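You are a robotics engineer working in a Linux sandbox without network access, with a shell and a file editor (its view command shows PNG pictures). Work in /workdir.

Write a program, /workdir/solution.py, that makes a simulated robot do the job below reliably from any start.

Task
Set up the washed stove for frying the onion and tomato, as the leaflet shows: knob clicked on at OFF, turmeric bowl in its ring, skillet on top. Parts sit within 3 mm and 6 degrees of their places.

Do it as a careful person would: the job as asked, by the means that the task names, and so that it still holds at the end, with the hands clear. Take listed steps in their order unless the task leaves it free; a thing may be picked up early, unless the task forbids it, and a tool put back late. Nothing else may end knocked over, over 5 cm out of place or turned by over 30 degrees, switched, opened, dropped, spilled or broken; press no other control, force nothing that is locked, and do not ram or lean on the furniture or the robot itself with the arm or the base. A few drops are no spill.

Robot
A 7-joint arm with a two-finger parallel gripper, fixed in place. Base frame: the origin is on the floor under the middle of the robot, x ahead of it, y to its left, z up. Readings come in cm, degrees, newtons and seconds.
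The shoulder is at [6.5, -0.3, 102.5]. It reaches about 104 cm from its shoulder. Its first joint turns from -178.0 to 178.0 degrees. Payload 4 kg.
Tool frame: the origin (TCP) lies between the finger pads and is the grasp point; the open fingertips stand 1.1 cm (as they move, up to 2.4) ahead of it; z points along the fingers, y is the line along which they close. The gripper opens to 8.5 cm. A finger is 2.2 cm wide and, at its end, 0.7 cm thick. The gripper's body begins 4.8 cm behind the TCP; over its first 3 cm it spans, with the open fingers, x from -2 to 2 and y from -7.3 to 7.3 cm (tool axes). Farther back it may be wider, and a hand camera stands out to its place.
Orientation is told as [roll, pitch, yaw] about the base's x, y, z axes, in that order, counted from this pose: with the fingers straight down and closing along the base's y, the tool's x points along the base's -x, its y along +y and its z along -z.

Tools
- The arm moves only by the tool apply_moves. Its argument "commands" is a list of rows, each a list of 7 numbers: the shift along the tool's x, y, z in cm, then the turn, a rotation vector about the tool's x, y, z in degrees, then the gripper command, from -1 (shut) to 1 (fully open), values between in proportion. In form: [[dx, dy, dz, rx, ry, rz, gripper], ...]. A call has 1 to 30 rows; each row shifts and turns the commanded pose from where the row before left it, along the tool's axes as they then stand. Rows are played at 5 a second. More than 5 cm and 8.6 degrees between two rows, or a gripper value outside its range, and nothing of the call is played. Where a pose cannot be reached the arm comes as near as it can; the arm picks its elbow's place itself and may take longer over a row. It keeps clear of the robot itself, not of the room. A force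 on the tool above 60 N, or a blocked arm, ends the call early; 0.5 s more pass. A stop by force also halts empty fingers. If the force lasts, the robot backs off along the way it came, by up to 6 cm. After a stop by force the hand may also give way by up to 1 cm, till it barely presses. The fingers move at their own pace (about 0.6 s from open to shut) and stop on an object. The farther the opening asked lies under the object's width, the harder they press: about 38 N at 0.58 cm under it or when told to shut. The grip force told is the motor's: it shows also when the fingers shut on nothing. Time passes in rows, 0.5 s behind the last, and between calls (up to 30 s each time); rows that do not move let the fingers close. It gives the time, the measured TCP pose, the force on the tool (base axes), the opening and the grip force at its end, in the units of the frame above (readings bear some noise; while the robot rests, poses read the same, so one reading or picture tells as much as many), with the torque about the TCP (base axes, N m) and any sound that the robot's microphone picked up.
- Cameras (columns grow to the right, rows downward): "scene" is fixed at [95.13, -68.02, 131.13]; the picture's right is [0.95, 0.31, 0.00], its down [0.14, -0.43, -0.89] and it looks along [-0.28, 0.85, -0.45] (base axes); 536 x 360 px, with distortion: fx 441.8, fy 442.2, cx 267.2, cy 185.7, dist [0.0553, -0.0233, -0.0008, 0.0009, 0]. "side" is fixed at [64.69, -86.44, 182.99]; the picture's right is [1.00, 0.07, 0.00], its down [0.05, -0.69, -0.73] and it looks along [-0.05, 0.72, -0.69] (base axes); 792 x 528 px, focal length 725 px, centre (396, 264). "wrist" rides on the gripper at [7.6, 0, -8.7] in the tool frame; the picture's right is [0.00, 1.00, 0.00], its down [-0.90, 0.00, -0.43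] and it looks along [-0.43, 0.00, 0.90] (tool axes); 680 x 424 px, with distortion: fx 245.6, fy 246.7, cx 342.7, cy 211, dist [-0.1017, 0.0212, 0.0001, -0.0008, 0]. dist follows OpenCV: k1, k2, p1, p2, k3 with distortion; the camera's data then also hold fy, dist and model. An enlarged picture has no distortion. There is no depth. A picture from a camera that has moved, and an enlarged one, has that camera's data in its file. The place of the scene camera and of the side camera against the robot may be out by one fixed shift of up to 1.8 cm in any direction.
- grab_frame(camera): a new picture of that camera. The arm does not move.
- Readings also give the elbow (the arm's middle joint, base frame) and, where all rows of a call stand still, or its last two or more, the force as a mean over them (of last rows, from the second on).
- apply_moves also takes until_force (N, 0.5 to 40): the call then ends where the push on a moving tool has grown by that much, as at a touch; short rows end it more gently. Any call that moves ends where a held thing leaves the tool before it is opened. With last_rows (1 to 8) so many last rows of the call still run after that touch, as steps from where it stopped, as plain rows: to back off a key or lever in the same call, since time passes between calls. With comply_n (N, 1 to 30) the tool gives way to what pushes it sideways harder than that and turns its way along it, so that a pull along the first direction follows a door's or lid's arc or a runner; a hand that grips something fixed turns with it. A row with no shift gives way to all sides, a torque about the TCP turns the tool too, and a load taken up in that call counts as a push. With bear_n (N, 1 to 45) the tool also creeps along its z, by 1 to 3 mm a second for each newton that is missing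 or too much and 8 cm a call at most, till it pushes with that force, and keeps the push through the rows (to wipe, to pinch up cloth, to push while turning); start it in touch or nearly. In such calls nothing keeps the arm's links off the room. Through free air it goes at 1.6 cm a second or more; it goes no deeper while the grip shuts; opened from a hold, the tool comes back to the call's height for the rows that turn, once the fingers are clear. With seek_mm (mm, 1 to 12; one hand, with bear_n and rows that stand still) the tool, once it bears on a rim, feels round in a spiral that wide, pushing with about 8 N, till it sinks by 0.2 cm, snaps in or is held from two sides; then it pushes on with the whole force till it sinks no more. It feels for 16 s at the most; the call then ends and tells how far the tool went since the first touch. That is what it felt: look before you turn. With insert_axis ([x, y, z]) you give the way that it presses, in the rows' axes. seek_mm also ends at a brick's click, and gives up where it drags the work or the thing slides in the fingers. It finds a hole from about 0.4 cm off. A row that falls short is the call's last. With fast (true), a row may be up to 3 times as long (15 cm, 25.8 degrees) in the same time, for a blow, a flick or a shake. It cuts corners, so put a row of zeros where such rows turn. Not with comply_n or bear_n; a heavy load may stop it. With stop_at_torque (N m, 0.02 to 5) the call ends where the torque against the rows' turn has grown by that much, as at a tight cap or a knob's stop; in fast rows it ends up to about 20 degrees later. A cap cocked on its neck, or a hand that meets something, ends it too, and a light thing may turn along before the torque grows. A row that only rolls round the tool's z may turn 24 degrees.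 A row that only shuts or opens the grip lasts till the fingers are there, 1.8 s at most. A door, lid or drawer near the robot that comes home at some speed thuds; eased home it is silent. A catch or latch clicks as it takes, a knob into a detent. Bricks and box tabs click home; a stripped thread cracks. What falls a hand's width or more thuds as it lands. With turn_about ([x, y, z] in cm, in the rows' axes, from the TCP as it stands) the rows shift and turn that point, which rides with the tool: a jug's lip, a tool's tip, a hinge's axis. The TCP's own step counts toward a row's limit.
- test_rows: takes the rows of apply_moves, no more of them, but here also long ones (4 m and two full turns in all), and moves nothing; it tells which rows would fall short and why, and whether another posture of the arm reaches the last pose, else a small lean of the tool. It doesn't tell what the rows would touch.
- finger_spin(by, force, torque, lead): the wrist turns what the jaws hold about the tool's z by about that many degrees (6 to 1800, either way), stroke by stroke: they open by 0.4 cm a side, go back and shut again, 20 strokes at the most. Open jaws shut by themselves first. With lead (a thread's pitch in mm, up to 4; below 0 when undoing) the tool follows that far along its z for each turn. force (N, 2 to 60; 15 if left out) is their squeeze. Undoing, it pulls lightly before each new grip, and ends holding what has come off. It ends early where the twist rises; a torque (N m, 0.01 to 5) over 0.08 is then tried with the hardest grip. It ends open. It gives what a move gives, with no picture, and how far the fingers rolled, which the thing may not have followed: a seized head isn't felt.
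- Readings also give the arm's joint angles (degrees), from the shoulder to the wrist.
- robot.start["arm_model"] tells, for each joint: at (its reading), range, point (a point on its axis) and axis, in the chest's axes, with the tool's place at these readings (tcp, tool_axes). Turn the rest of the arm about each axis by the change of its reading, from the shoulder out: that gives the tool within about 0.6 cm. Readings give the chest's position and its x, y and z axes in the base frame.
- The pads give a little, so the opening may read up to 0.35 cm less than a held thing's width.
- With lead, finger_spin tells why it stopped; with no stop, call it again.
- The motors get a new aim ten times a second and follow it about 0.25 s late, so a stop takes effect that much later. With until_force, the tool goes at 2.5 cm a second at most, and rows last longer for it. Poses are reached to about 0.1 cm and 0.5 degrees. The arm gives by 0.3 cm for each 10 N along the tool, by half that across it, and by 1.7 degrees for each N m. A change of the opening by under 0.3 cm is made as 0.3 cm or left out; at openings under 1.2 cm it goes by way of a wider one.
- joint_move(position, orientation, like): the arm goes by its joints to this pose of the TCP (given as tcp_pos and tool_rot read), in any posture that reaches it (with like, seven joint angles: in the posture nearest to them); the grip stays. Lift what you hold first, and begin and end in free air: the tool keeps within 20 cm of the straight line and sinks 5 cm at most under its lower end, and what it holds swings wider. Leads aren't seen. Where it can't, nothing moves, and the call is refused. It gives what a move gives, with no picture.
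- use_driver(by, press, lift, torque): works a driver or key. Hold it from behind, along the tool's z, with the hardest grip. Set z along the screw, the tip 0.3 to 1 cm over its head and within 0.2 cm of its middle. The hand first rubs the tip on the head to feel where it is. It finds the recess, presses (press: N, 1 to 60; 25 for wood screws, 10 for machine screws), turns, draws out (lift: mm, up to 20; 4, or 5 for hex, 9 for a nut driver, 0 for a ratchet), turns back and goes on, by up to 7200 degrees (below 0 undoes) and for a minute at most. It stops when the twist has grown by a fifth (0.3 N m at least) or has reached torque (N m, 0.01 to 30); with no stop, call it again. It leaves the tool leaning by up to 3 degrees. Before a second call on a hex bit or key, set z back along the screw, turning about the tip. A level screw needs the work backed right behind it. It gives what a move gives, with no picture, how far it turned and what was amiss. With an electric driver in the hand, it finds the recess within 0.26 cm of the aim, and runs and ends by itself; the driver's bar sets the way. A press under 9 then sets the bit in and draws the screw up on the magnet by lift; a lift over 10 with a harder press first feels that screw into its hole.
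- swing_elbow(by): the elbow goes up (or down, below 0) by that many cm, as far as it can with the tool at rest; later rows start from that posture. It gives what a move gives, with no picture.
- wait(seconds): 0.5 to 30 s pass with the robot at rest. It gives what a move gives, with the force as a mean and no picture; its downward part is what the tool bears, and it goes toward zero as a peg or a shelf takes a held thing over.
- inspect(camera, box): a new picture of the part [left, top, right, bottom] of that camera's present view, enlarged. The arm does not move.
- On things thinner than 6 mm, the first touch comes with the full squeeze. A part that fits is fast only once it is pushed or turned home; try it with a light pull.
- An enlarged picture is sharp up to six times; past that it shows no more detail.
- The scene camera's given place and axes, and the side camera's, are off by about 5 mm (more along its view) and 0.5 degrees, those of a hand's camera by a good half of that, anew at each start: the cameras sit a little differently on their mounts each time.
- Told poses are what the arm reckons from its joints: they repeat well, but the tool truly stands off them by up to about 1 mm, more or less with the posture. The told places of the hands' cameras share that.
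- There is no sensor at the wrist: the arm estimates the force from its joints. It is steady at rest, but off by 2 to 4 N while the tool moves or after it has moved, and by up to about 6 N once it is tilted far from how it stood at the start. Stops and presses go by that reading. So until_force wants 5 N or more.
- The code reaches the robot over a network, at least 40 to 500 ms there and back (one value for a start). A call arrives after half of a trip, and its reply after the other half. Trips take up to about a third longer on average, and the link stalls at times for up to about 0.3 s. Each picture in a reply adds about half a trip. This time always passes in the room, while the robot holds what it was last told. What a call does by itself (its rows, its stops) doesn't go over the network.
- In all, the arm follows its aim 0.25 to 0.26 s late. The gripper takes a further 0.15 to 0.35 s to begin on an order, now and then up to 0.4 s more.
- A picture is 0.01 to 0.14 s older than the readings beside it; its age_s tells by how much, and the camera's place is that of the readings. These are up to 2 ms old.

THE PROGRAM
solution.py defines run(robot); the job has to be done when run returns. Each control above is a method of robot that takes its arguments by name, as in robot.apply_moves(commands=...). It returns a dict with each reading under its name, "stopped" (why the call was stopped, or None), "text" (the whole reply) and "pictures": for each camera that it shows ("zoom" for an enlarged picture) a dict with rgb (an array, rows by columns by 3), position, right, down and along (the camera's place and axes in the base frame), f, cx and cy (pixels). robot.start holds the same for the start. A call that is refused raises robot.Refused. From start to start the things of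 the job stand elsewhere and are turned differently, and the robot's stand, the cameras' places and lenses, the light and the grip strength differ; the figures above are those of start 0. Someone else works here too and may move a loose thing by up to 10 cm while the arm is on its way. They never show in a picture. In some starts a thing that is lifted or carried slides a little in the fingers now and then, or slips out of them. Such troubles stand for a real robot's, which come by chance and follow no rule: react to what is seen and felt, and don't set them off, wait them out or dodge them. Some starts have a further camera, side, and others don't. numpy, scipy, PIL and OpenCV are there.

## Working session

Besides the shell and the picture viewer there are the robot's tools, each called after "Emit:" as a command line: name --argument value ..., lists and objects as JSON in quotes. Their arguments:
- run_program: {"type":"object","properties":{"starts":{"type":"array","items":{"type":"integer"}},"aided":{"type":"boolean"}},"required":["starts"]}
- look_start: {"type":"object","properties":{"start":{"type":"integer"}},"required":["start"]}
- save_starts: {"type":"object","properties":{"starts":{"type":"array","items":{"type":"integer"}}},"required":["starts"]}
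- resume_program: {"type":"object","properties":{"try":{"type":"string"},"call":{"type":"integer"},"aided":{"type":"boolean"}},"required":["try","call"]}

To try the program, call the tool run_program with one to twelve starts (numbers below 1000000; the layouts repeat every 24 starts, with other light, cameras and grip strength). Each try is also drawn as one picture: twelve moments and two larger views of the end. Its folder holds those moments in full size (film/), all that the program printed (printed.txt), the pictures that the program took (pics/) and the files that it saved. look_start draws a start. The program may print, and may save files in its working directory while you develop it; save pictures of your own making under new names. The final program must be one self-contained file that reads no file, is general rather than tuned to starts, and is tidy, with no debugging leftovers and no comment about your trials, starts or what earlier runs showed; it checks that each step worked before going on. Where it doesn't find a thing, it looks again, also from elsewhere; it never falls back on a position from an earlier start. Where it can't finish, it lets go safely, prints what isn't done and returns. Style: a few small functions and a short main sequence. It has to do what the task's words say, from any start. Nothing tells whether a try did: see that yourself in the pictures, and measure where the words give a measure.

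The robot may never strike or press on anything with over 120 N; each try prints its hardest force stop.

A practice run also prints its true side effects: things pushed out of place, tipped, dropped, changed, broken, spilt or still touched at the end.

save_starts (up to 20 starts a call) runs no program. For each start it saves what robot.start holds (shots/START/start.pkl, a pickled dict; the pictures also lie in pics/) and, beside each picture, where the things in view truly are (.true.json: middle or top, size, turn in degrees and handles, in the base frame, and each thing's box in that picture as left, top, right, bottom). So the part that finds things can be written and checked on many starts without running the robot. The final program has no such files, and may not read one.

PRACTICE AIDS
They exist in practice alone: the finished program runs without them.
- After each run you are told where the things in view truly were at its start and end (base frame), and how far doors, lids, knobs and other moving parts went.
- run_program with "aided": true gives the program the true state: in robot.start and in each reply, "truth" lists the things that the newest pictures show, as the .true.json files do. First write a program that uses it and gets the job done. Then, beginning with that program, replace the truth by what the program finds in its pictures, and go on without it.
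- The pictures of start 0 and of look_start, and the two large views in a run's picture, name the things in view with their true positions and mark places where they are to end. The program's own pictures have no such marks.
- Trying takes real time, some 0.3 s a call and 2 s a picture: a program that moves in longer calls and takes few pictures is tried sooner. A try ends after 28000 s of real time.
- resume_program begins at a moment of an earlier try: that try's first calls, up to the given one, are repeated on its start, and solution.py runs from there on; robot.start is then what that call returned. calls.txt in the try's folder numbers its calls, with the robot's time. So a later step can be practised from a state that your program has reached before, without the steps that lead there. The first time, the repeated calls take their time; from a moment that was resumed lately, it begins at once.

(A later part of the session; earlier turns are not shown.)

```bash
cd /workdir/dev && cat mk.sh && wc -l p*.py && cat p1_motion.py p2_shapes.py
```

```text
cd /workdir/dev; cat p1_motion.py p2_shapes.py p3_vision.py p4_plan.py p5_job.py $1 > ../solution.py; python3 -c "import sys; sys.path.insert(0,'/workdir'); import solution"; wc -l ../solution.py
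  214 p1_motion.py
  174 p2_shapes.py
  244 p3_vision.py
   72 p4_plan.py
  277 p5_job.py
   85 p9_debug.py
 1066 total
"""Set the washed stove up as its leaflet shows.

Order: drip ring, burner head, flame ring, flame spreader, pronged stand, knob, bowl, skillet.
Each part is found with the hand camera by fitting its edges, gripped, measured again in the
fingers, put on its seat and checked there.  Lengths are in cm, angles in degrees, and a pose
is a 4 x 4 matrix in the base frame.
"""
from dataclasses import dataclass, field

import cv2
import numpy as np
from scipy.optimize import least_squares
from scipy.signal import fftconvolve
from scipy.spatial.transform import Rotation


# ---------------------------------------------------------------- poses

def pose(at=(0, 0, 0), yaw=0.0, lean=(0, 0)):
    """The pose at a point, leaning by a level rotation vector and then turned by yaw."""
    T = np.eye(4)
    T[:3, :3] = (Rotation.from_rotvec([0, 0, yaw], degrees=True)
                 * Rotation.from_rotvec([*lean, 0], degrees=True)).as_matrix()
    T[:3, 3] = at
    return T


def angles(T):
    """The yaw and lean of a pose."""
    turn = Rotation.from_matrix(T[:3, :3])
    _, _, z, w = turn.as_quat()
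    yaw = wrap(np.degrees(2 * np.arctan2(z, w)))
    rest = Rotation.from_rotvec([0, 0, -yaw], degrees=True) * turn
    return yaw, rest.as_rotvec(degrees=True)[:2]


def wrap(angle, period=360):
    return (angle + period / 2) % period - period / 2


def place(T, points):
    """Points brought to a pose, or to each of a stack of poses."""
    return np.asarray(points, float) @ np.swapaxes(T[..., :3, :3], -1, -2) + (T[:3, 3] if T.ndim == 2 else T[:, None, :3, 3])


def shifted(T, by):
    return pose(by) @ T


def nudge(step):
    """The pose of a step, or of each of some steps: a shift and a rotation vector."""
    step = np.array(step, float)
    T = np.zeros((*step.shape[:-1], 4, 4))
    T[..., :3, :3] = Rotation.from_rotvec(step[..., 3:], degrees=True).as_matrix()
    T[..., :3, 3], T[..., 3, 3] = step[..., :3], 1
    return T


def step_of(T):
    return np.r_[T[:3, 3], Rotation.from_matrix(T[:3, :3]).as_rotvec(degrees=True)]


inv, norm = np.linalg.inv, np.linalg.norm
DOWN = np.diag([1.0, -1, -1, 1])    # fingers down, camera on the +x side


# ---------------------------------------------------------------- arm

UPPER_ARM, FOREARM = 42.1, 31.4
WRIST = 30.95       # from the wrist's centre to the TCP
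REACH = 72.2        # from the shoulder to the wrist's centre, elbow still a little bent
BEND = 109          # of the wrist, a little short of its stop
CLEAR = 97          # the empty hand travels with its TCP this high
OPEN = 8.5
STILL = np.zeros(6)
TOLD_ZERO = np.diag([-1.0, 1, -1])      # the tool's axes when tool_rot reads zero
CAMERA = np.array([[0, -0.903, -0.430, 7.6], [1, 0, 0, 0], [0, -0.430, 0.903, -8.7], [0, 0, 0, 1]])
CAMERA_LEAN = 25.5  # the hand leans this much when its camera looks straight down


def finger_tip(gap):
    """How far the fingertips stand ahead of the TCP at this opening."""
    return np.sqrt(5.75 ** 2 - (gap / 2 - 0.55) ** 2) - 3.3


class Arm:
    """Moves the tool from its measured pose."""

    def __init__(self, robot):
        self.robot, self.grip, self.snapped = robot, 1.0, False
        self.shoulder = np.add(robot.start["chest position"], robot.start["arm_model"]["point"][1])
        self.read(robot.start)

    def read(self, reply):
        self.reply, self.gap, self.joints = reply, reply["finger_gap"], reply["joint angles"]
        self.snapped |= any(sound in str(reply.get("heard")) for sound in ("snap", "click"))
        self.tool = pose(reply["tcp_pos"])
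        self.tool[:3, :3] = Rotation.from_euler("xyz", reply["tool_rot"], degrees=True).as_matrix() @ TOLD_ZERO
        return reply

    def bearing(self, point):
        return np.degrees(np.arctan2(point[..., 1] - self.shoulder[1], point[..., 0] - self.shoulder[0]))

    def stretch(self, T):
        return norm(T[..., :3, 3] - WRIST * T[..., :3, 2] - self.shoulder, axis=-1)

    def twist(self, T):
        """How far the hand is turned from its middle position, camera outward."""
        turn = np.arctan2(T[..., 1, 0] + T[..., 0, 1], T[..., 0, 0] - T[..., 1, 1])
        return wrap(np.degrees(turn) - self.bearing(T[..., :3, 3] - WRIST * T[..., :3, 2]))

    def wrist_joints(self, tools):
        """The angles of the last three joints at some tool poses, with the elbow up."""
        x, y, z = (tools[:, :3, 3] - WRIST * tools[:, :3, 2] - self.shoulder).T
        span = self.stretch(tools)
        fold = np.arccos(np.clip((FOREARM ** 2 + span ** 2 - UPPER_ARM ** 2) / (2 * FOREARM * span), -1, 1))
        forearm = Rotation.from_euler("ZY", np.c_[np.arctan2(y, x), np.arccos(z / span) + fold])
        roll, bend, turn = (forearm.inv() * Rotation.from_matrix(tools[:, :3, :3])).as_euler("ZYZ", degrees=True).T
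        return -roll, bend, wrap(180 - turn)

    def drawn_in(self, T, strain=0):
        """The pose, shifted level to or from the shoulder by as little as the joints require."""
        out = (place(T, (0, 0, -WRIST)) - self.shoulder) * (1, 1, 0)
        shifts = max(24 - norm(out), 0) - np.arange(0, 40, 0.25)
        tools = nudge(np.outer(shifts, np.r_[out / norm(out), 0, 0, 0])) @ T
        able = (self.stretch(tools) < REACH + strain) & (self.wrist_joints(tools)[1] < BEND + 4 * strain)
        return tools[np.argmax(able)]

    def course(self, T, near=0):
        """Position, yaw and lean of a tool pose; the yaw is counted so that the wrist can follow it."""
        twist = near + wrap(self.twist(T) - near)
        return np.r_[T[:3, 3], self.bearing(place(T, (0, 0, -WRIST))) + twist, angles(T @ DOWN)[1]]

    def rows(self, goals, speed):
        """Rows along straight legs through the goals, easing in and out of each."""
        rows, here, a = [], self.tool, self.course(self.tool, self.joints[4] + self.joints[6])
        for b in map(self.course, goals):
            way = b - a
            count = int(np.ceil(max(norm(way[:3]) / (speed / 5), (abs(way[3]) + norm(way[4:])) / min(8, speed / 2), 1)))
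            pace = np.r_[0.3, 0.7, np.ones(count - 2), 0.7, 0.3] if count > 2 else np.ones(count)
            for q in a + np.outer(np.cumsum(pace) / pace.sum(), way):
                there = self.drawn_in(pose(q[:3], q[3], q[4:]) @ DOWN, strain=0.8)
                rows.append(step_of(inv(here) @ there))
                here = there
            a = b
        return rows

    def move(self, *goals, speed=20, touch=None):
        """Go through the goals; False if the arm was stopped or fell short."""
        rows = self.rows(goals, speed) + [STILL]
        guard = {"until_force": touch} if touch else {}
        for i in range(0, len(rows), 30):
            reply = self.play(rows[i:i + 30], **guard)
            if reply["stopped"] or "out of reach" in reply["text"]:
                self.rest()
                return False
        if self.miss(goals[-1]) > 0.3:
            self.rest()
        return self.miss(goals[-1]) < 1.0

    def travel(self, goal, gap=OPEN):
        """Take the empty hand to the goal over the top of everything, opening it to gap on the way."""
        up, over = (self.drawn_in(shifted(T, (0, 0, max(CLEAR - T[2, 3], 0)))) for T in (self.tool, goal))
        if self.miss(up) > 1:
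            self.move(up, speed=24)
        if abs(self.joints[4]) > 110:
            self.unfold(self.bearing(self.tool[:3, 3]))
        self.grip = 2 * gap / OPEN - 1
        return self.move(over, goal, speed=24)

    def play(self, rows, **options):
        """Play rows of steps with the grip as it is."""
        commands = [[*map(float, row), self.grip] for row in rows]
        return self.read(self.robot.apply_moves(commands=commands, **options))

    def feel_in(self):
        """Bear down lightly and feel round till the held part sinks into its seat."""
        self.play([STILL] * 10, bear_n=10, seek_mm=3, insert_axis=(-self.tool[2, :3]).tolist())

    def press(self, force):
        """Push along the fingers, up to this force, till something snaps home; then take the push off."""
        start, depth, step = self.tool, 0, np.array([0, 0, 0.1, 0, 0, 0])
        while not self.snapped and self.reply["ft_force"][2] < force and depth < 5:
            self.play([step, step, STILL])
            depth += 2 * step[2]
        self.play([step / step[2] * ((inv(start) @ self.tool)[2, 3] - depth) / 5] * 5 + [STILL])

    def unfold(self, bearing):
        """Hold the camera high over the table on this bearing, with the elbow up and the wrist untwisted."""
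        goal = pose(self.shoulder, bearing) @ pose((47, 0, 10.5), lean=(0, -CAMERA_LEAN)) @ DOWN
        turn = Rotation.from_matrix(goal[:3, :3] @ TOLD_ZERO).as_euler("xyz", degrees=True)
        self.move(shifted(self.tool, goal[:3, 3] - self.tool[:3, 3]), speed=24)
        try:
            self.read(self.robot.joint_move(position=goal[:3, 3].tolist(), orientation=turn.tolist(),
                                            like=[float(bearing), 10, 0, 95, 0, 50, 0]))
        except self.robot.Refused:
            self.move(goal)

    def miss(self, goal):
        step = step_of(inv(self.tool) @ goal)
        return max(norm(step[:3]), norm(step[3:]) / 5)

    def settle(self, goal):
        """Take out what a move has left of the way to the goal."""
        for _ in range(2):
            if self.miss(goal) > 0.06:
                self.move(goal, speed=5)

    def rest(self):
        return self.read(self.robot.wait(seconds=0.5))

    def jaws(self, gap):
        self.grip = float(np.clip(2 * gap / OPEN - 1, -1, 1))
        self.play([STILL])


# ---------------------------------------------------------------- shapes

def circle(radius, z, count):
    a = np.linspace(0, 2 * np.pi, count, endpoint=False)
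    return np.c_[radius * np.cos(a), radius * np.sin(a), z + 0 * a]


def box_lines(x0, x1, y0, y1, z):
    corners = [(x0, y0, z), (x1, y0, z), (x1, y1, z), (x0, y1, z)]
    return list(zip(corners, corners[1:] + corners[:1]))


def hand_pieces(gap):
    """Points on convex pieces that enclose the hand as its camera sees it, in the tool frame."""
    tip, half = finger_tip(gap), gap / 2
    pieces = [[(1.15, half, tip), (1.15, half + 0.75, tip), (1.15, half + 1.5, tip - 2.5),
               (1.15, half, tip - 4), (1.15, half + 1.5, tip - 4)],
              [(1.4, half + 0.2, tip - 3.6), (1.4, half + 2, tip - 3.6), (2, half + 3.1, tip - 5.6),
               (2, half - 0.6, tip - 5.2), (2, 0.6, -7.8), (2, 5.6 + 0.2 * gap, -7.8)],
              [(2, 0, -4.8), (2, 3.2, -4.8), (3.8, 0, -7.8), (3, 3.8, -7.8)]]
    corners = [np.array([(sx * x, side * y, z) for x, y, z in piece for sx in (1, -1)])
               for piece in pieces for side in (1, -1)]
    return [np.array([(a + b) / 2 for i, a in enumerate(box) for b in box[i:]]) for box in corners]


def hand_cloud(gap):
    """Points on the whole hand, with its camera and the wrist, in the tool frame."""
    camera = [(x, y, z) for x, z in ((5, -8), (8, -7.8), (11, -7)) for y in (-4.5, -2, 0, 2, 4.5)]
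    wrist = [(4.8 * np.cos(a), 4.8 * np.sin(a), z) for a in np.arange(0, 6.2, 0.52) for z in (-11, -16, -24)]
    return np.vstack([*hand_pieces(gap), camera, wrist])


@dataclass(eq=False)
class Shape:
    """A thing's edges, about an upright axis through the middle of its foot."""
    name: str
    section: list                   # outline (radius, height) of its round body
    rings: list                     # its round edges: (radius, height[, x, y])
    lines: list = field(default_factory=list)
    period: float = 0               # it looks the same after this turn; 0 if it is round
    patch: tuple = None             # a circle on it (radius, height), and its tint there against the table

    def __post_init__(self):
        points, tangents = [], []
        for r, z, *centre in self.rings:
            count = int(np.clip(20 * r, 16, 100))
            points.append(circle(r, z, count) + (*(centre or (0, 0)), 0))
            tangents.append(np.cross((0, 0, 1), circle(1, 0, count)))
        for a, b in np.array(self.lines, float):
            count = int(np.clip(4 * norm(b - a), 3, 30))
            points.append(a + (b - a) * np.linspace(0.1, 0.9, count)[:, None])
            tangents.append(np.tile((b - a) / norm(b - a), (count, 1)))
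        self.points, self.tangents = np.vstack(points), np.vstack(tangents)
        self.radius, self.height = np.max(self.section, axis=0)
        self.solid = np.zeros((300, 600), np.float32)
        cv2.fillPoly(self.solid, [np.round(np.multiply(self.section, 50)).astype(np.int32)], 1)
        tops = [(r / 50, np.flatnonzero(column)[-1] / 50) for r, column in enumerate(self.solid.T) if column.any()]
        self.cloud = np.vstack([self.points, *(circle(r, z, 300) for r, z in tops[::-8])])
        self.solid = cv2.erode(self.solid, np.ones((3, 3)))
        middle = [ring for ring in self.rings if len(ring) == 2]
        self.round = Shape(self.name, self.section, middle) if self.period and middle else self

    def in_sight(self, eye):
        """Which edge points the round body itself does not hide from an eye."""
        rays = eye - self.points
        rays /= norm(rays, axis=1, keepdims=True)
        way = self.points[:, None] + rays[:, None] * np.geomspace(0.12, 5, 24)[:, None]
        return sample(self.solid, 50 * np.stack([norm(way[..., :2], axis=2), way[..., 2]], -1)).max(1) < 0.5


SPINDLE, BOWL_RING = (8.2, -14.3), (-8.2, -14.0)
STOVE = Shape(
    "stove", [(1.3, 0), (3.4, 0), (3.4, 0.55), (3.1, 0.85), (1.55, 0.85), (1.3, 0.55)],
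    [(8.2, 0), (3.4, 0.55), (1.3, 0.55), (7.6, 0), (3.1, 0.85), (1.55, 0.85),
     (2.6, 0, *BOWL_RING), (3.1, 0, *BOWL_RING), (2.2, 0, *SPINDLE)],
    box_lines(-13, 13, -18.5, 11.5, -0.2) + box_lines(6.9, 9.5, -11.75, -10.65, 0)
    + box_lines(6.9, 9.5, -17.95, -16.85, 0) + box_lines(3.1, 5.7, -14.85, -13.75, 0), 360)
FINGERS = Shape(        # the grey strips on the open fingers, in the tool frame
    "fingers", [(0, 0)], [],
    [((1.1, side * a[0], a[1]), (1.1, side * b[0], b[1])) for side in (1, -1)
     for a, b in box_lines(4.44, 4.97, -2.71, 0.7, 0)] * 4, 360)


# ---------------------------------------------------------------- parts

@dataclass(eq=False)
class Grip:
    tool: np.ndarray    # the tool's pose in the part's frame
    width: float
    opening: float
    cost: float
    final: bool         # good for seating the part, and not only for moving it


def grips(width, spare, reach, low, headings, tilts, best=90, turn=0, flare=0):
    """Grips with the fingertips down to height low, reach away from the axis on each of the headings.

    The hand tilts about the closing line (more than best only to move the part), is turned
    against the heading, and leans outward by flare to follow a wall.
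    """
    found = []
    for heading in headings:
        for tilt in tilts:
            rise = np.sin(np.radians(tilt))
            tips = (pose(yaw=heading) @ pose((-reach, 0, low), lean=(0, -flare)) @ pose(yaw=turn)
                    @ pose((0.8 * rise, 0, 1.1 * abs(rise)), lean=(0, -tilt)))
            found.append(Grip(tips @ DOWN @ pose((0, 0, -finger_tip(width))), width, min(width + spare, OPEN),
                              (tilt / 15) ** 2, abs(tilt) <= best))
    return found


@dataclass(eq=False)
class Part(Shape):
    seat: np.ndarray = None     # its place in the stove's frame
    entry: float = 1            # height over its seat at which it is clear of the stove
    grips: list = None
    drop: float = -0.3          # height over its seat to which it is lowered, unless it touches first
    push: float = 0             # force that it may take to push it home

    def __post_init__(self):
        super().__post_init__()
        clouds = {(width, opening): np.vstack([hand_cloud(opening)[::2], hand_pieces(width)[0], hand_pieces(width)[1]])
                  for width, opening in {(grip.width, grip.opening) for grip in self.grips}}
        self.tools = np.array([grip.tool for grip in self.grips])
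        self.hands = np.array([place(grip.tool, clouds[grip.width, grip.opening]) for grip in self.grips])


def prongs():
    tops = [[(3.9, side, 5.5), (9.2, side, 5.5)] for side in (-0.18, 0.18)]
    return [place(pose(yaw=a), top) for a in (0, 90, 180, 270) for top in tops]


ROUND, TILTS = range(0, 360, 15), range(0, 46, 5)
DRIP_RING = Part(
    "drip ring", [(3.5, 0), (6.45, 0), (7.2, 1.5), (6.9, 1.5), (6.24, 0.12), (3.5, 0.3)],
    [(7.2, 1.5), (3.5, 0.3), (6.24, 0.12), (6.9, 1.5)], patch=(5, 0.1, 0.2, -0.37), seat=pose(), entry=0.9,
    grips=[grip for turn in (90, -90) for grip in grips(0.25, 1, 6.38, 0.7, ROUND, [0], turn=turn, flare=32)], drop=0.25)
HEAD = Part(
    "burner head", [(0.89, 0), (1.25, 0), (1.25, 1.5), (2.8, 2.4), (2.8, 3.6), (2.2, 3.6), (2.05, 3.45), (2.05, 3), (0.89, 3)],
    [(2.8, 3.6), (0.89, 3), (2.2, 3.6), (2.05, 3.45), (2.05, 3), (2.8, 2.4)], patch=(2.5, 3.6, -0.25, -0.36),
    seat=pose((0, 0, -1.4)), entry=2.25, grips=grips(5.6, 2, 0, 2.5, ROUND, TILTS, 25))
FLAME_RING = Part(
    "flame ring", [(0.86, 0), (1.95, 0), (1.95, 0.5), (2.9, 0.5), (2.9, 1.29), (2.4, 1.48), (1.05, 1.5), (0.86, 1.25)],
    [(2.9, 1.29), (1.05, 1.5), (0.86, 1.25), (2.9, 0.5)], patch=(1.5, 1.5, -0.35, 0.75),
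    seat=pose((0, 0, 1.7)), entry=0.5,
    grips=grips(5.8, 2, 0, 0.6, ROUND, (0, 5, 10, 15)) + grips(5.8, 2, 0, 0.3, ROUND, TILTS, -1))
SPREADER = Part(
    "flame spreader", [(0, 0), (0.8, 0), (0.8, 0.55), (1.5, 0.55), (1.5, 1.36), (0, 1.6)],
    [(1.5, 1.36), (1.5, 0.55)], patch=(0.9, 1.5, -1.1, -0.4), seat=pose((0, 0, 2.6)), entry=0.5,
    grips=grips(3, 2, 0, 0.7, ROUND, (0, 5, 10, 15)) + grips(3, 2, 0, 0.3, ROUND, TILTS, -1))
STAND = Part(
    "pronged stand", [(8.28, 0), (8.78, 0), (8.78, 1.25), (8.28, 1.25)],
    [(8.78, 1.25), (8.28, 1.25), (8.28, 0.1), (8.78, 0.1)], prongs(), 90, (8.5, 1.2, -1.15, -0.3),
    seat=pose(yaw=45), entry=1,
    grips=[grip for turn in (0, 180) for grip in grips(0.36, 2, 6.2, 3.6, (0, 90, 180, 270), TILTS, turn=turn)])
KNOB = Part(
    "gas knob", [(0, 0), (1.9, 0), (1.9, 1), (1.65, 1.45), (0, 1.45)],
    [(1.9, 1), (1.9, 0)], box_lines(-0.16, 0.16, 0.05, 1.57, 2.6) * 3, 360, (1.3, 1.45, -1.2, -0.4),
    seat=pose((*SPINDLE, 0.2)), entry=1.1, push=52,
    grips=grips(1.1, 2, 0, 1.55, (90, 270), [0]) + grips(3.8, 2, 0, 0.3, ROUND, TILTS, -1))
BOWL = Part(
    "turmeric bowl", [(0, 0), (2.3, 0), (2.93, 2.6), (2.67, 2.6), (2.15, 0.25), (0, 0.25)],
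    [(2.93, 2.6), (2.67, 2.6)], patch=(2.8, 2.6, 0.2, -0.32), seat=pose((*BOWL_RING, 0)), entry=0.4,
    grips=grips(5.8, 2, 0, 1.2, ROUND, TILTS))
SKILLET = Part(
    "skillet", [(0, 0), (8.1, 0), (10, 4.1), (9.5, 4.1), (7.9, 1.5), (0, 1.5)], [(10, 4.1), (9.5, 4.1)],
    [line for side in (-1, 1) for line in (((10, 1.15 * side, 3.7), (12, 1.15 * side, 3.7)),
                                           ((12, 1.25 * side, 3.65), (24, 1.25 * side, 5.4)))] * 2,
    360, (9.75, 4.1, -1.1, -0.15), seat=pose((0, 0, 5.5)), entry=0.3,
    grips=[grip for turn in (90, -90) for grip in grips(0.4, 1.6, 8.85, 1.85, range(-130, 131, 10), [0], turn=turn, flare=22)])
PARTS = [DRIP_RING, HEAD, FLAME_RING, SPREADER, STAND, KNOB, BOWL, SKILLET]
SEARCH_ORDER = [SKILLET, STAND, DRIP_RING, FLAME_RING, HEAD, BOWL, KNOB, SPREADER]     # the most distinct first
```

```bash
cd /workdir/dev && cat p3_vision.py p4_plan.py
```

```text
# ---------------------------------------------------------------- pictures

GRID = 0.2          # cell of a plan view
TABLE = 74.0        # height of the table top


class View:
    """A picture of the hand camera; mount is how the camera sits off its told place.

    The hand is masked out, unless gap is None.
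    """

    def __init__(self, picture, tool, gap, mount):
        self.lens, self.rgb, self.tool = picture, picture["rgb"].astype(np.float32), tool
        self.told = pose(picture["position"])
        axes = np.column_stack([picture["right"], picture["down"], picture["along"]])
        self.told[:3, :3] = Rotation.from_matrix(axes).as_matrix()
        self.camera = self.told @ mount
        self.tone = cv2.GaussianBlur(16 * np.sqrt(self.rgb + 4), (0, 0), 1.0)
        self.slope = slopes(self.tone, 1.0)
        self.free = np.ones(self.rgb.shape[:2], np.float32)
        for piece in hand_pieces(gap) if gap is not None else ():
            self.hide(place(tool, piece))
        margin = 2 * int(picture["f"] / 120) + 1
        self.free = cv2.erode(self.free, np.ones((margin, margin)), borderValue=0)

    def hide(self, points):
        """Leave out of the picture what lies within the outline of these points."""
        outline = np.clip(self.project(points), -5000, 5000).astype(np.int32)
        cv2.fillConvexPoly(self.free, cv2.convexHull(outline), 0)

    def project(self, points, camera=None):
        local = place(inv(self.camera if camera is None else camera), points)
        x, y = (np.clip(local[..., i] / np.maximum(local[..., 2], 0.1), -3, 3) for i in (0, 1))
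        if "dist" in self.lens:
            (k1, k2, p1, p2, _), r2 = self.lens["dist"], x * x + y * y
            k = 1 + k1 * r2 + k2 * r2 * r2
            x, y = (x * k + 2 * p1 * x * y + p2 * (r2 + 2 * x * x),
                    y * k + 2 * p2 * x * y + p1 * (r2 + 2 * y * y))
        f = self.lens["f"]
        return np.stack([x * f + self.lens["cx"], y * self.lens.get("fy", f) + self.lens["cy"]], -1) - 0.5

    def scale(self, point):
        """Pixels per cm at a point."""
        return self.lens["f"] / max(place(inv(self.camera), point)[2], 1)

    def shows(self, points):
        """The share of some points that is in the picture, and not behind the hand."""
        return sample(self.free, self.project(points)[None]).mean()

    def promise(self, shape, poses, blur):
        """For each of many poses, how well the picture's edges near the shape's run along with them."""
        scale = self.scale(poses[0, :3, 3])
        slope = self.slope * self.free
        slope = cv2.GaussianBlur(np.dstack([slope.real, slope.imag]), (0, 0), max(blur * scale, 0.5))
        seen = np.flatnonzero(shape.in_sight(place(inv(poses[0]), self.camera[:3, 3])))
        seen = seen[::1 + len(seen) // 120]
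        pixels, ahead = (self.project(place(poses, shape.points[seen] + by * shape.tangents[seen])) for by in (0, 0.01))
        along = np.exp(-2j * np.angle((ahead - pixels) @ (1, 1j)))
        return -(sample(slope, pixels) @ (1, 1j) * along).real.mean(1)

    def edges(self, shape, T, window):
        """Look across the shape's edges, up to window to either side, for the picture's edges.

        Gives the indices of the edge points in sight, the pixels found for them, the
        directions looked in, and whether an edge running the right way was found.
        """
        points, tangents = place(T, shape.points), shape.tangents @ T[:3, :3].T
        pixels = self.project(points)
        seen = np.flatnonzero((sample(self.free, pixels[None])[0] > 0.5)
                              & shape.in_sight(place(inv(T), self.camera[:3, 3])))
        if not len(seen):
            return seen, np.zeros((0, 2)), np.zeros((0, 2)), np.zeros(0, bool)
        pixels = pixels[seen]
        along = self.project(points[seen] + 0.01 * tangents[seen]) - pixels
        along /= norm(along, axis=1, keepdims=True) + 1e-9
        across = along[:, ::-1] * (1, -1)
        reach = max(1.5, window * self.scale(T[:3, 3]))
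        offsets = np.arange(-np.ceil(reach) - 1, np.ceil(reach) + 1.1, 0.5)
        line = pixels[:, None] + across[:, None] * offsets[:, None]
        strips = np.array([sample(self.tone, line + k * along[:, None]) for k in (-2, 0, 2)])
        rise = norm(strips.mean(0)[:, 2:] - strips.mean(0)[:, :-2], axis=2)
        drift = norm(strips[2] - strips[0], axis=2)[:, 1:-1] / 4
        before, here, after, offsets = rise[:, :-2], rise[:, 1:-1], rise[:, 2:], offsets[2:-2]
        peaks = (here >= before) & (here > after) & (here > 1.2 + 2 * drift[:, 1:-1])
        best = np.argmax(peaks * np.sqrt(here) * np.exp(-(offsets / reach) ** 2), axis=1)
        a, b, c, found = (m[np.arange(len(best)), best] for m in (before, here, after, peaks))
        offset = offsets[best] + np.clip(0.25 * (a - c) / np.minimum(a - 2 * b + c, -1e-6), -0.25, 0.25)
        return seen, pixels + across * offset[:, None], across, found & (abs(offset) <= reach)


def slopes(image, soft):
    """The direction of an image's slopes as doubled angles; near 1 in size where they are well over soft."""
    dy, dx = np.gradient(image, axis=(0, 1))
    slope = ((dx + 1j * dy) ** 2).mean(2)
    return slope / (abs(slope) + soft ** 2)


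def sample(image, pixels):
    pixels = pixels.astype(np.float32)
    return cv2.remap(image, pixels[..., 0], pixels[..., 1], cv2.INTER_LINEAR)


def misfit(view, shape, T, match, camera=None):
    """How far, in cm, the shape's edges lie from the picture's edges matched with them."""
    seen, pixels, across, found = match
    gaps = ((view.project(place(T, shape.points[seen]), camera) - pixels) * across).sum(1)
    return gaps[found] / view.scale(T[:3, 3])


def solve(errors, slack, start, window):
    """The values, within about slack of zero, that make the errors least; outliers count little."""
    def weighed(x):
        e = errors(x * slack) / (0.3 * window)
        return np.r_[np.sign(e) * np.sqrt(np.log1p(e * e)) * 0.5, x]
    return slack * least_squares(weighed, start / slack, method="lm", max_nfev=12 * (len(slack) + 1)).x


def fit(view, shape, T, slack, windows=(0.4, 0.25, 0.15, 0.1, 0.06, 0.06)):
    """Refine a shape's pose; slack says how freely it shifts and turns in its own axes."""
    slack, step = np.maximum(slack, 1e-4), np.zeros(6)
    for window in windows:
        match = view.edges(shape, T @ nudge(step), window)
        step = solve(lambda s: misfit(view, shape, T @ nudge(s), match), slack, step, window)
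    return T @ nudge(step)


def support(view, shape, T):
    """How many of the shape's edge points the picture bears out."""
    return view.edges(shape, T, 0.06)[3].sum()


def agreement(view, shape, T, window=0.06):
    """The share of the shape's edge points in sight that the picture bears out."""
    found = view.edges(shape, T, window)[3]
    return found.sum() / max(len(found), 0.25 * len(shape.points))


def search(view, shape, T, spread, pivot):
    """The most promising pose of a shape that may be shifted from T, and turned about a pivot, by up to the spread."""
    steps, random = np.zeros((1, 6)), np.random.default_rng(0)
    for stage, blur in enumerate((0.2, 0.12, 0.08, 0.05, 0.03)):
        tries = steps[random.integers(len(steps), size=2500)] + random.uniform(-1, 1, (2500, 6)) * 0.45 ** stage
        steps = np.vstack([steps, tries])
        poses = pivot @ nudge(steps * spread) @ inv(pivot) @ T
        best = np.argsort(0.01 * (steps ** 2).sum(1) - view.promise(shape, poses, blur))[:20]
        steps = steps[best]
    return poses[best[0]]


def locate(view, shape, T, spread, pivot=None):
    """Fit a shape that may be off T by up to the spread: shifts and turns in the axes of the pivot, or its own."""
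    slack = np.minimum(spread, (0.3, 0.3, 0.2, 2, 2, 3 * bool(shape.period)))
    guess = search(view, shape, T, np.array(spread), T if pivot is None else pivot)
    near, far = fit(view, shape, T, slack), fit(view, shape, guess, slack, (0.15, 0.1, 0.06, 0.06))
    return far if support(view, shape, far) > 1.02 * support(view, shape, near) else near


def locate_level(view, shape, T):
    """Fit a shape that stands level near T, at T's height."""
    T = locate(view, shape.round, T, (0.8, 0.8, 0, 0, 0, 0))
    return locate(view, shape, T, (0.15, 0.15, 0, 0, 0, shape.period / 2)) if shape.period else T


def locate_resting(view, shape, T):
    """Fit a shape that was last seen at T, and may lie cocked on something."""
    turn = 12 * bool(shape.period)
    level = locate(view, shape, T, (0.8, 0.8, 0.12, 0.5, 0.5, turn))
    if agreement(view, shape, level) > 0.75:
        return level
    cocked = locate(view, shape, shifted(T, (0, 0, 0.4)), (1.5, 1.5, 1.2, 18, 18, turn))
    return cocked if support(view, shape, cocked) > 1.15 * support(view, shape, level) else level


def tint(rgb):
    """Brightness and warmth of colours."""
    logs = np.log(rgb + 3)
    return np.stack([logs.mean(-1), logs[..., 0] - logs[..., 2]], -1)


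class Plan:
    """A view laid on the table's plane, round the point under the camera; for finding things anywhere in it."""

    def __init__(self, view, table_tint):
        self.view, self.eye = view, view.camera[:3, 3]
        x, y = np.meshgrid(*[np.arange(-250, 251) * GRID] * 2)
        self.cells = np.stack([x + self.eye[0], y + self.eye[1], 0 * x + TABLE], -1)
        pixels = view.project(self.cells)
        blur = max(0.7, 0.6 * GRID * view.lens["f"] / (self.eye[2] - TABLE))
        rgb, free = sample(cv2.GaussianBlur(view.rgb, (0, 0), blur), pixels), sample(view.free, pixels)
        self.slope = free * slopes(np.log(rgb + 10), 0.03)
        self.tint = np.minimum(tint(rgb) - table_tint, (0.25, 0.9))

    def round_each(self, image, radius, height, turns):
        """For each cell, the mean of an image along a level circle about it, as the camera sees that."""
        zoom = (self.eye[2] - TABLE) / (self.eye[2] - height)
        cells = int(radius * zoom / GRID) + 3
        z = np.arange(-cells, cells + 1) + 1j * np.arange(-cells, cells + 1)[:, None]
        ring = np.exp(-(abs(z) - radius * zoom / GRID) ** 2 / 0.6)
        means = fftconvolve(image, ring / ring.sum() * np.exp(-1j * turns * np.angle(z)), "same").real
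        return cv2.warpAffine(means, cv2.getRotationMatrix2D((250, 250), 0, 1 / zoom), means.shape)

    def rub_out(self, shape, T):
        """Keep a known thing's edges from being taken for another's."""
        rays = place(T, shape.points) - self.eye
        for cell in rays[:, :2] / rays[:, 2:] * (TABLE - self.eye[2]) / GRID + 250:
            column, row = np.clip(np.round(cell), 2, 498).astype(int)
            self.slope[row - 2:row + 3, column - 2:column + 3] = 0

    def likely(self, shape, height, where=1):
        """The likeliest few places for a shape standing at this height, each with its score."""
        score = where * np.mean([self.round_each(self.slope, r, height + z, 2) for r, z in shape.round.rings[:3]], 0)
        if shape.patch:
            r, z, *colour = shape.patch
            alike = np.exp(-0.5 * (((self.tint - colour) / (0.45, 0.22)) ** 2).sum(2))
            score = score * self.round_each(alike, r, height + z, 0)
        for _ in range(3):
            row, column = np.unravel_index(np.argmax(score), score.shape)
            yield score[row, column], pose([*self.cells[row, column, :2], height])
            cv2.circle(score, (int(column), int(row)), int(1.5 / GRID), 0, -1)


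def calibrate(views, hand, stove):
    """The camera's mount and the stove's pose that fit all views of the stove and one of the fingers."""
    slack = np.r_[[0.25] * 6, 1, 1, 1, 0.02, 0.02, 2, [0.01] * 3 * len(views)]
    own = [fit(view, STOVE, stove, (1, 1, 0.5, 0.4, 0.4, 1), (0.7, 0.5, 0.3, 0.2, 0.1)) for view in views]
    matches = [view.edges(STOVE, T, 0.08) for view, T in zip(views, own)]

    def stove_errors(x):
        cameras = [shifted(view.told @ nudge(x[:6]), by) for view, by in zip(views, x[12:].reshape(-1, 3))]
        return np.concatenate([misfit(view, STOVE, stove @ nudge(x[6:12]), match, camera)
                               for view, match, camera in zip(views, matches, cameras)])

    x = solve(stove_errors, slack, np.zeros(len(slack)), 0.4)
    hand.camera = hand.told @ nudge(x[:6])
    near = [hand.tool @ pose(np.subtract(cell, (3, 2, 1)) / 9) for cell in np.ndindex(7, 5, 3)]
    fingers = max(near, key=lambda T: agreement(hand, FINGERS, T, 0.08))
    match = hand.edges(FINGERS, fit(hand, FINGERS, fingers, (0.5, 0.5, 0.5, 0, 0, 0), (0.1, 0.06)), 0.06)
    for window in (0.4, 0.1):
        x = solve(lambda x: np.r_[stove_errors(x), misfit(hand, FINGERS, hand.tool, match, hand.told @ nudge(x[:6]))],
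                  slack, x, window)
    return nudge(x[:6]), stove @ nudge(x[6:12])


# ---------------------------------------------------------------- planning

def on_stove(points):
    """Which points, in the stove's frame, lie over its top."""
    return (abs(points[..., 0]) < 13) & (abs(points[..., 1] + 3.5) < 15)


class Ground:
    """The height of whatever stands on the table; the room behind the stove is left to the leaflet."""

    def __init__(self, stove, places):
        self.frame = inv(stove)
        y, x = np.mgrid[-80:80:GRID, -80:80:GRID]
        top = np.where(on_stove(np.stack([x, y], -1)), 0, -8.0)
        top = np.where((x > -31) & (x < 23) & (y > 15), np.minimum(1.6 * (y - 15) - 6, 19), top)
        for shape, T in [(STOVE, stove), *places.items()]:
            points = place(self.frame @ T, shape.cloud)
            np.maximum.at(top, self.cells(points), points[:, 2])
        discs = [cv2.getStructuringElement(cv2.MORPH_ELLIPSE, (size, size)) for size in (3, 15)]
        self.tight, self.roomy = (cv2.dilate(top, disc) for disc in discs)

    @staticmethod
    def cells(points):
        cells = np.clip((points[..., :2] + 80) / GRID + 0.5, 0, 160 / GRID - 1).astype(int)
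        return cells[..., 1], cells[..., 0]

    def room(self, T, cloud):
        """How high the lowest points of a cloud at T are: over the ground, and over the ground nearby."""
        points = place(self.frame @ T, cloud)
        cells = self.cells(points)
        return [(points[..., 2] - top[cells]).min(-1) for top in (self.tight, self.roomy)]


def strain(arm, ground, part, T):
    """For each of a part's grips, how awkward it is with the part at T; infinite if it can't be done."""
    tools = T @ part.tools
    stretch = np.maximum(arm.stretch(tools), arm.stretch(shifted(tools, (0, 0, part.entry + 1.5))))
    roll, bend, turn = np.abs(arm.wrist_joints(tools))
    able = (stretch < REACH) & (stretch > 33) & (roll < 70) & (bend > 15) & (bend < BEND) & (turn < 145)
    over, near = ground.room(T, part.hands[able])
    cost = np.full(len(tools), np.inf)
    cost[able] = np.where(over > -0.1, np.clip(-2 * near, 0, 4), np.inf)
    return cost + (roll / 60) ** 2 + (turn / 90) ** 2 + (15 / bend) ** 2 + np.maximum(stretch - REACH + 1.5, 0)


def resting_places(arm, ground, part, stove, T):
    """Free level places where a part may be put down for a new grip."""
    inward = (arm.shoulder - T[:3, 3]) * (1, 1, 0)
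    spots = [place(stove, (0, -13.5, 0))] + [
        (*(T[:2, 3] + way * inward[:2] / norm(inward)), stove[2, 3] - 8) for way in (0, 4, 8)]
    foot = part.cloud[::7] * (1, 1, 0)
    poses = [pose(spot, yaw) for spot in spots[int(part.radius > 3):] for yaw in range(0, int(part.period or 360), 15)]
    return [there for there in poses if ground.room(there, foot)[1] > -0.1]


def choose(arm, ground, part, stove, T):
    """The grip for a part at T, where to take it, and whether that is its seat; None if there is no way."""
    own, final = np.array([(grip.cost, 0 if grip.final else np.inf) for grip in part.grips]).T
    take = strain(arm, ground, part, T) + own
    seats = [stove @ part.seat @ pose(yaw=yaw) for yaw in np.arange(0, 360, part.period or 15)]
    seat = np.array([strain(arm, ground, part, there) for there in seats]) + final
    best, grip = np.unravel_index(np.argmin(take + seat), seat.shape)
    cost, way = take[grip] + seat[best, grip], (part.grips[grip], seats[best], True)
    if cost > 12:
        for there in resting_places(arm, ground, part, stove, T):
            rest = strain(arm, ground, part, there)
            total = 10 + (take + rest).min() + (rest + own + seat).min() + 4 * (there[2, 3] < stove[2, 3] - 1)
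            if total < cost:
                cost, way = total, (part.grips[np.argmin(take + rest)], there, False)
    return way if cost < np.inf else None
```

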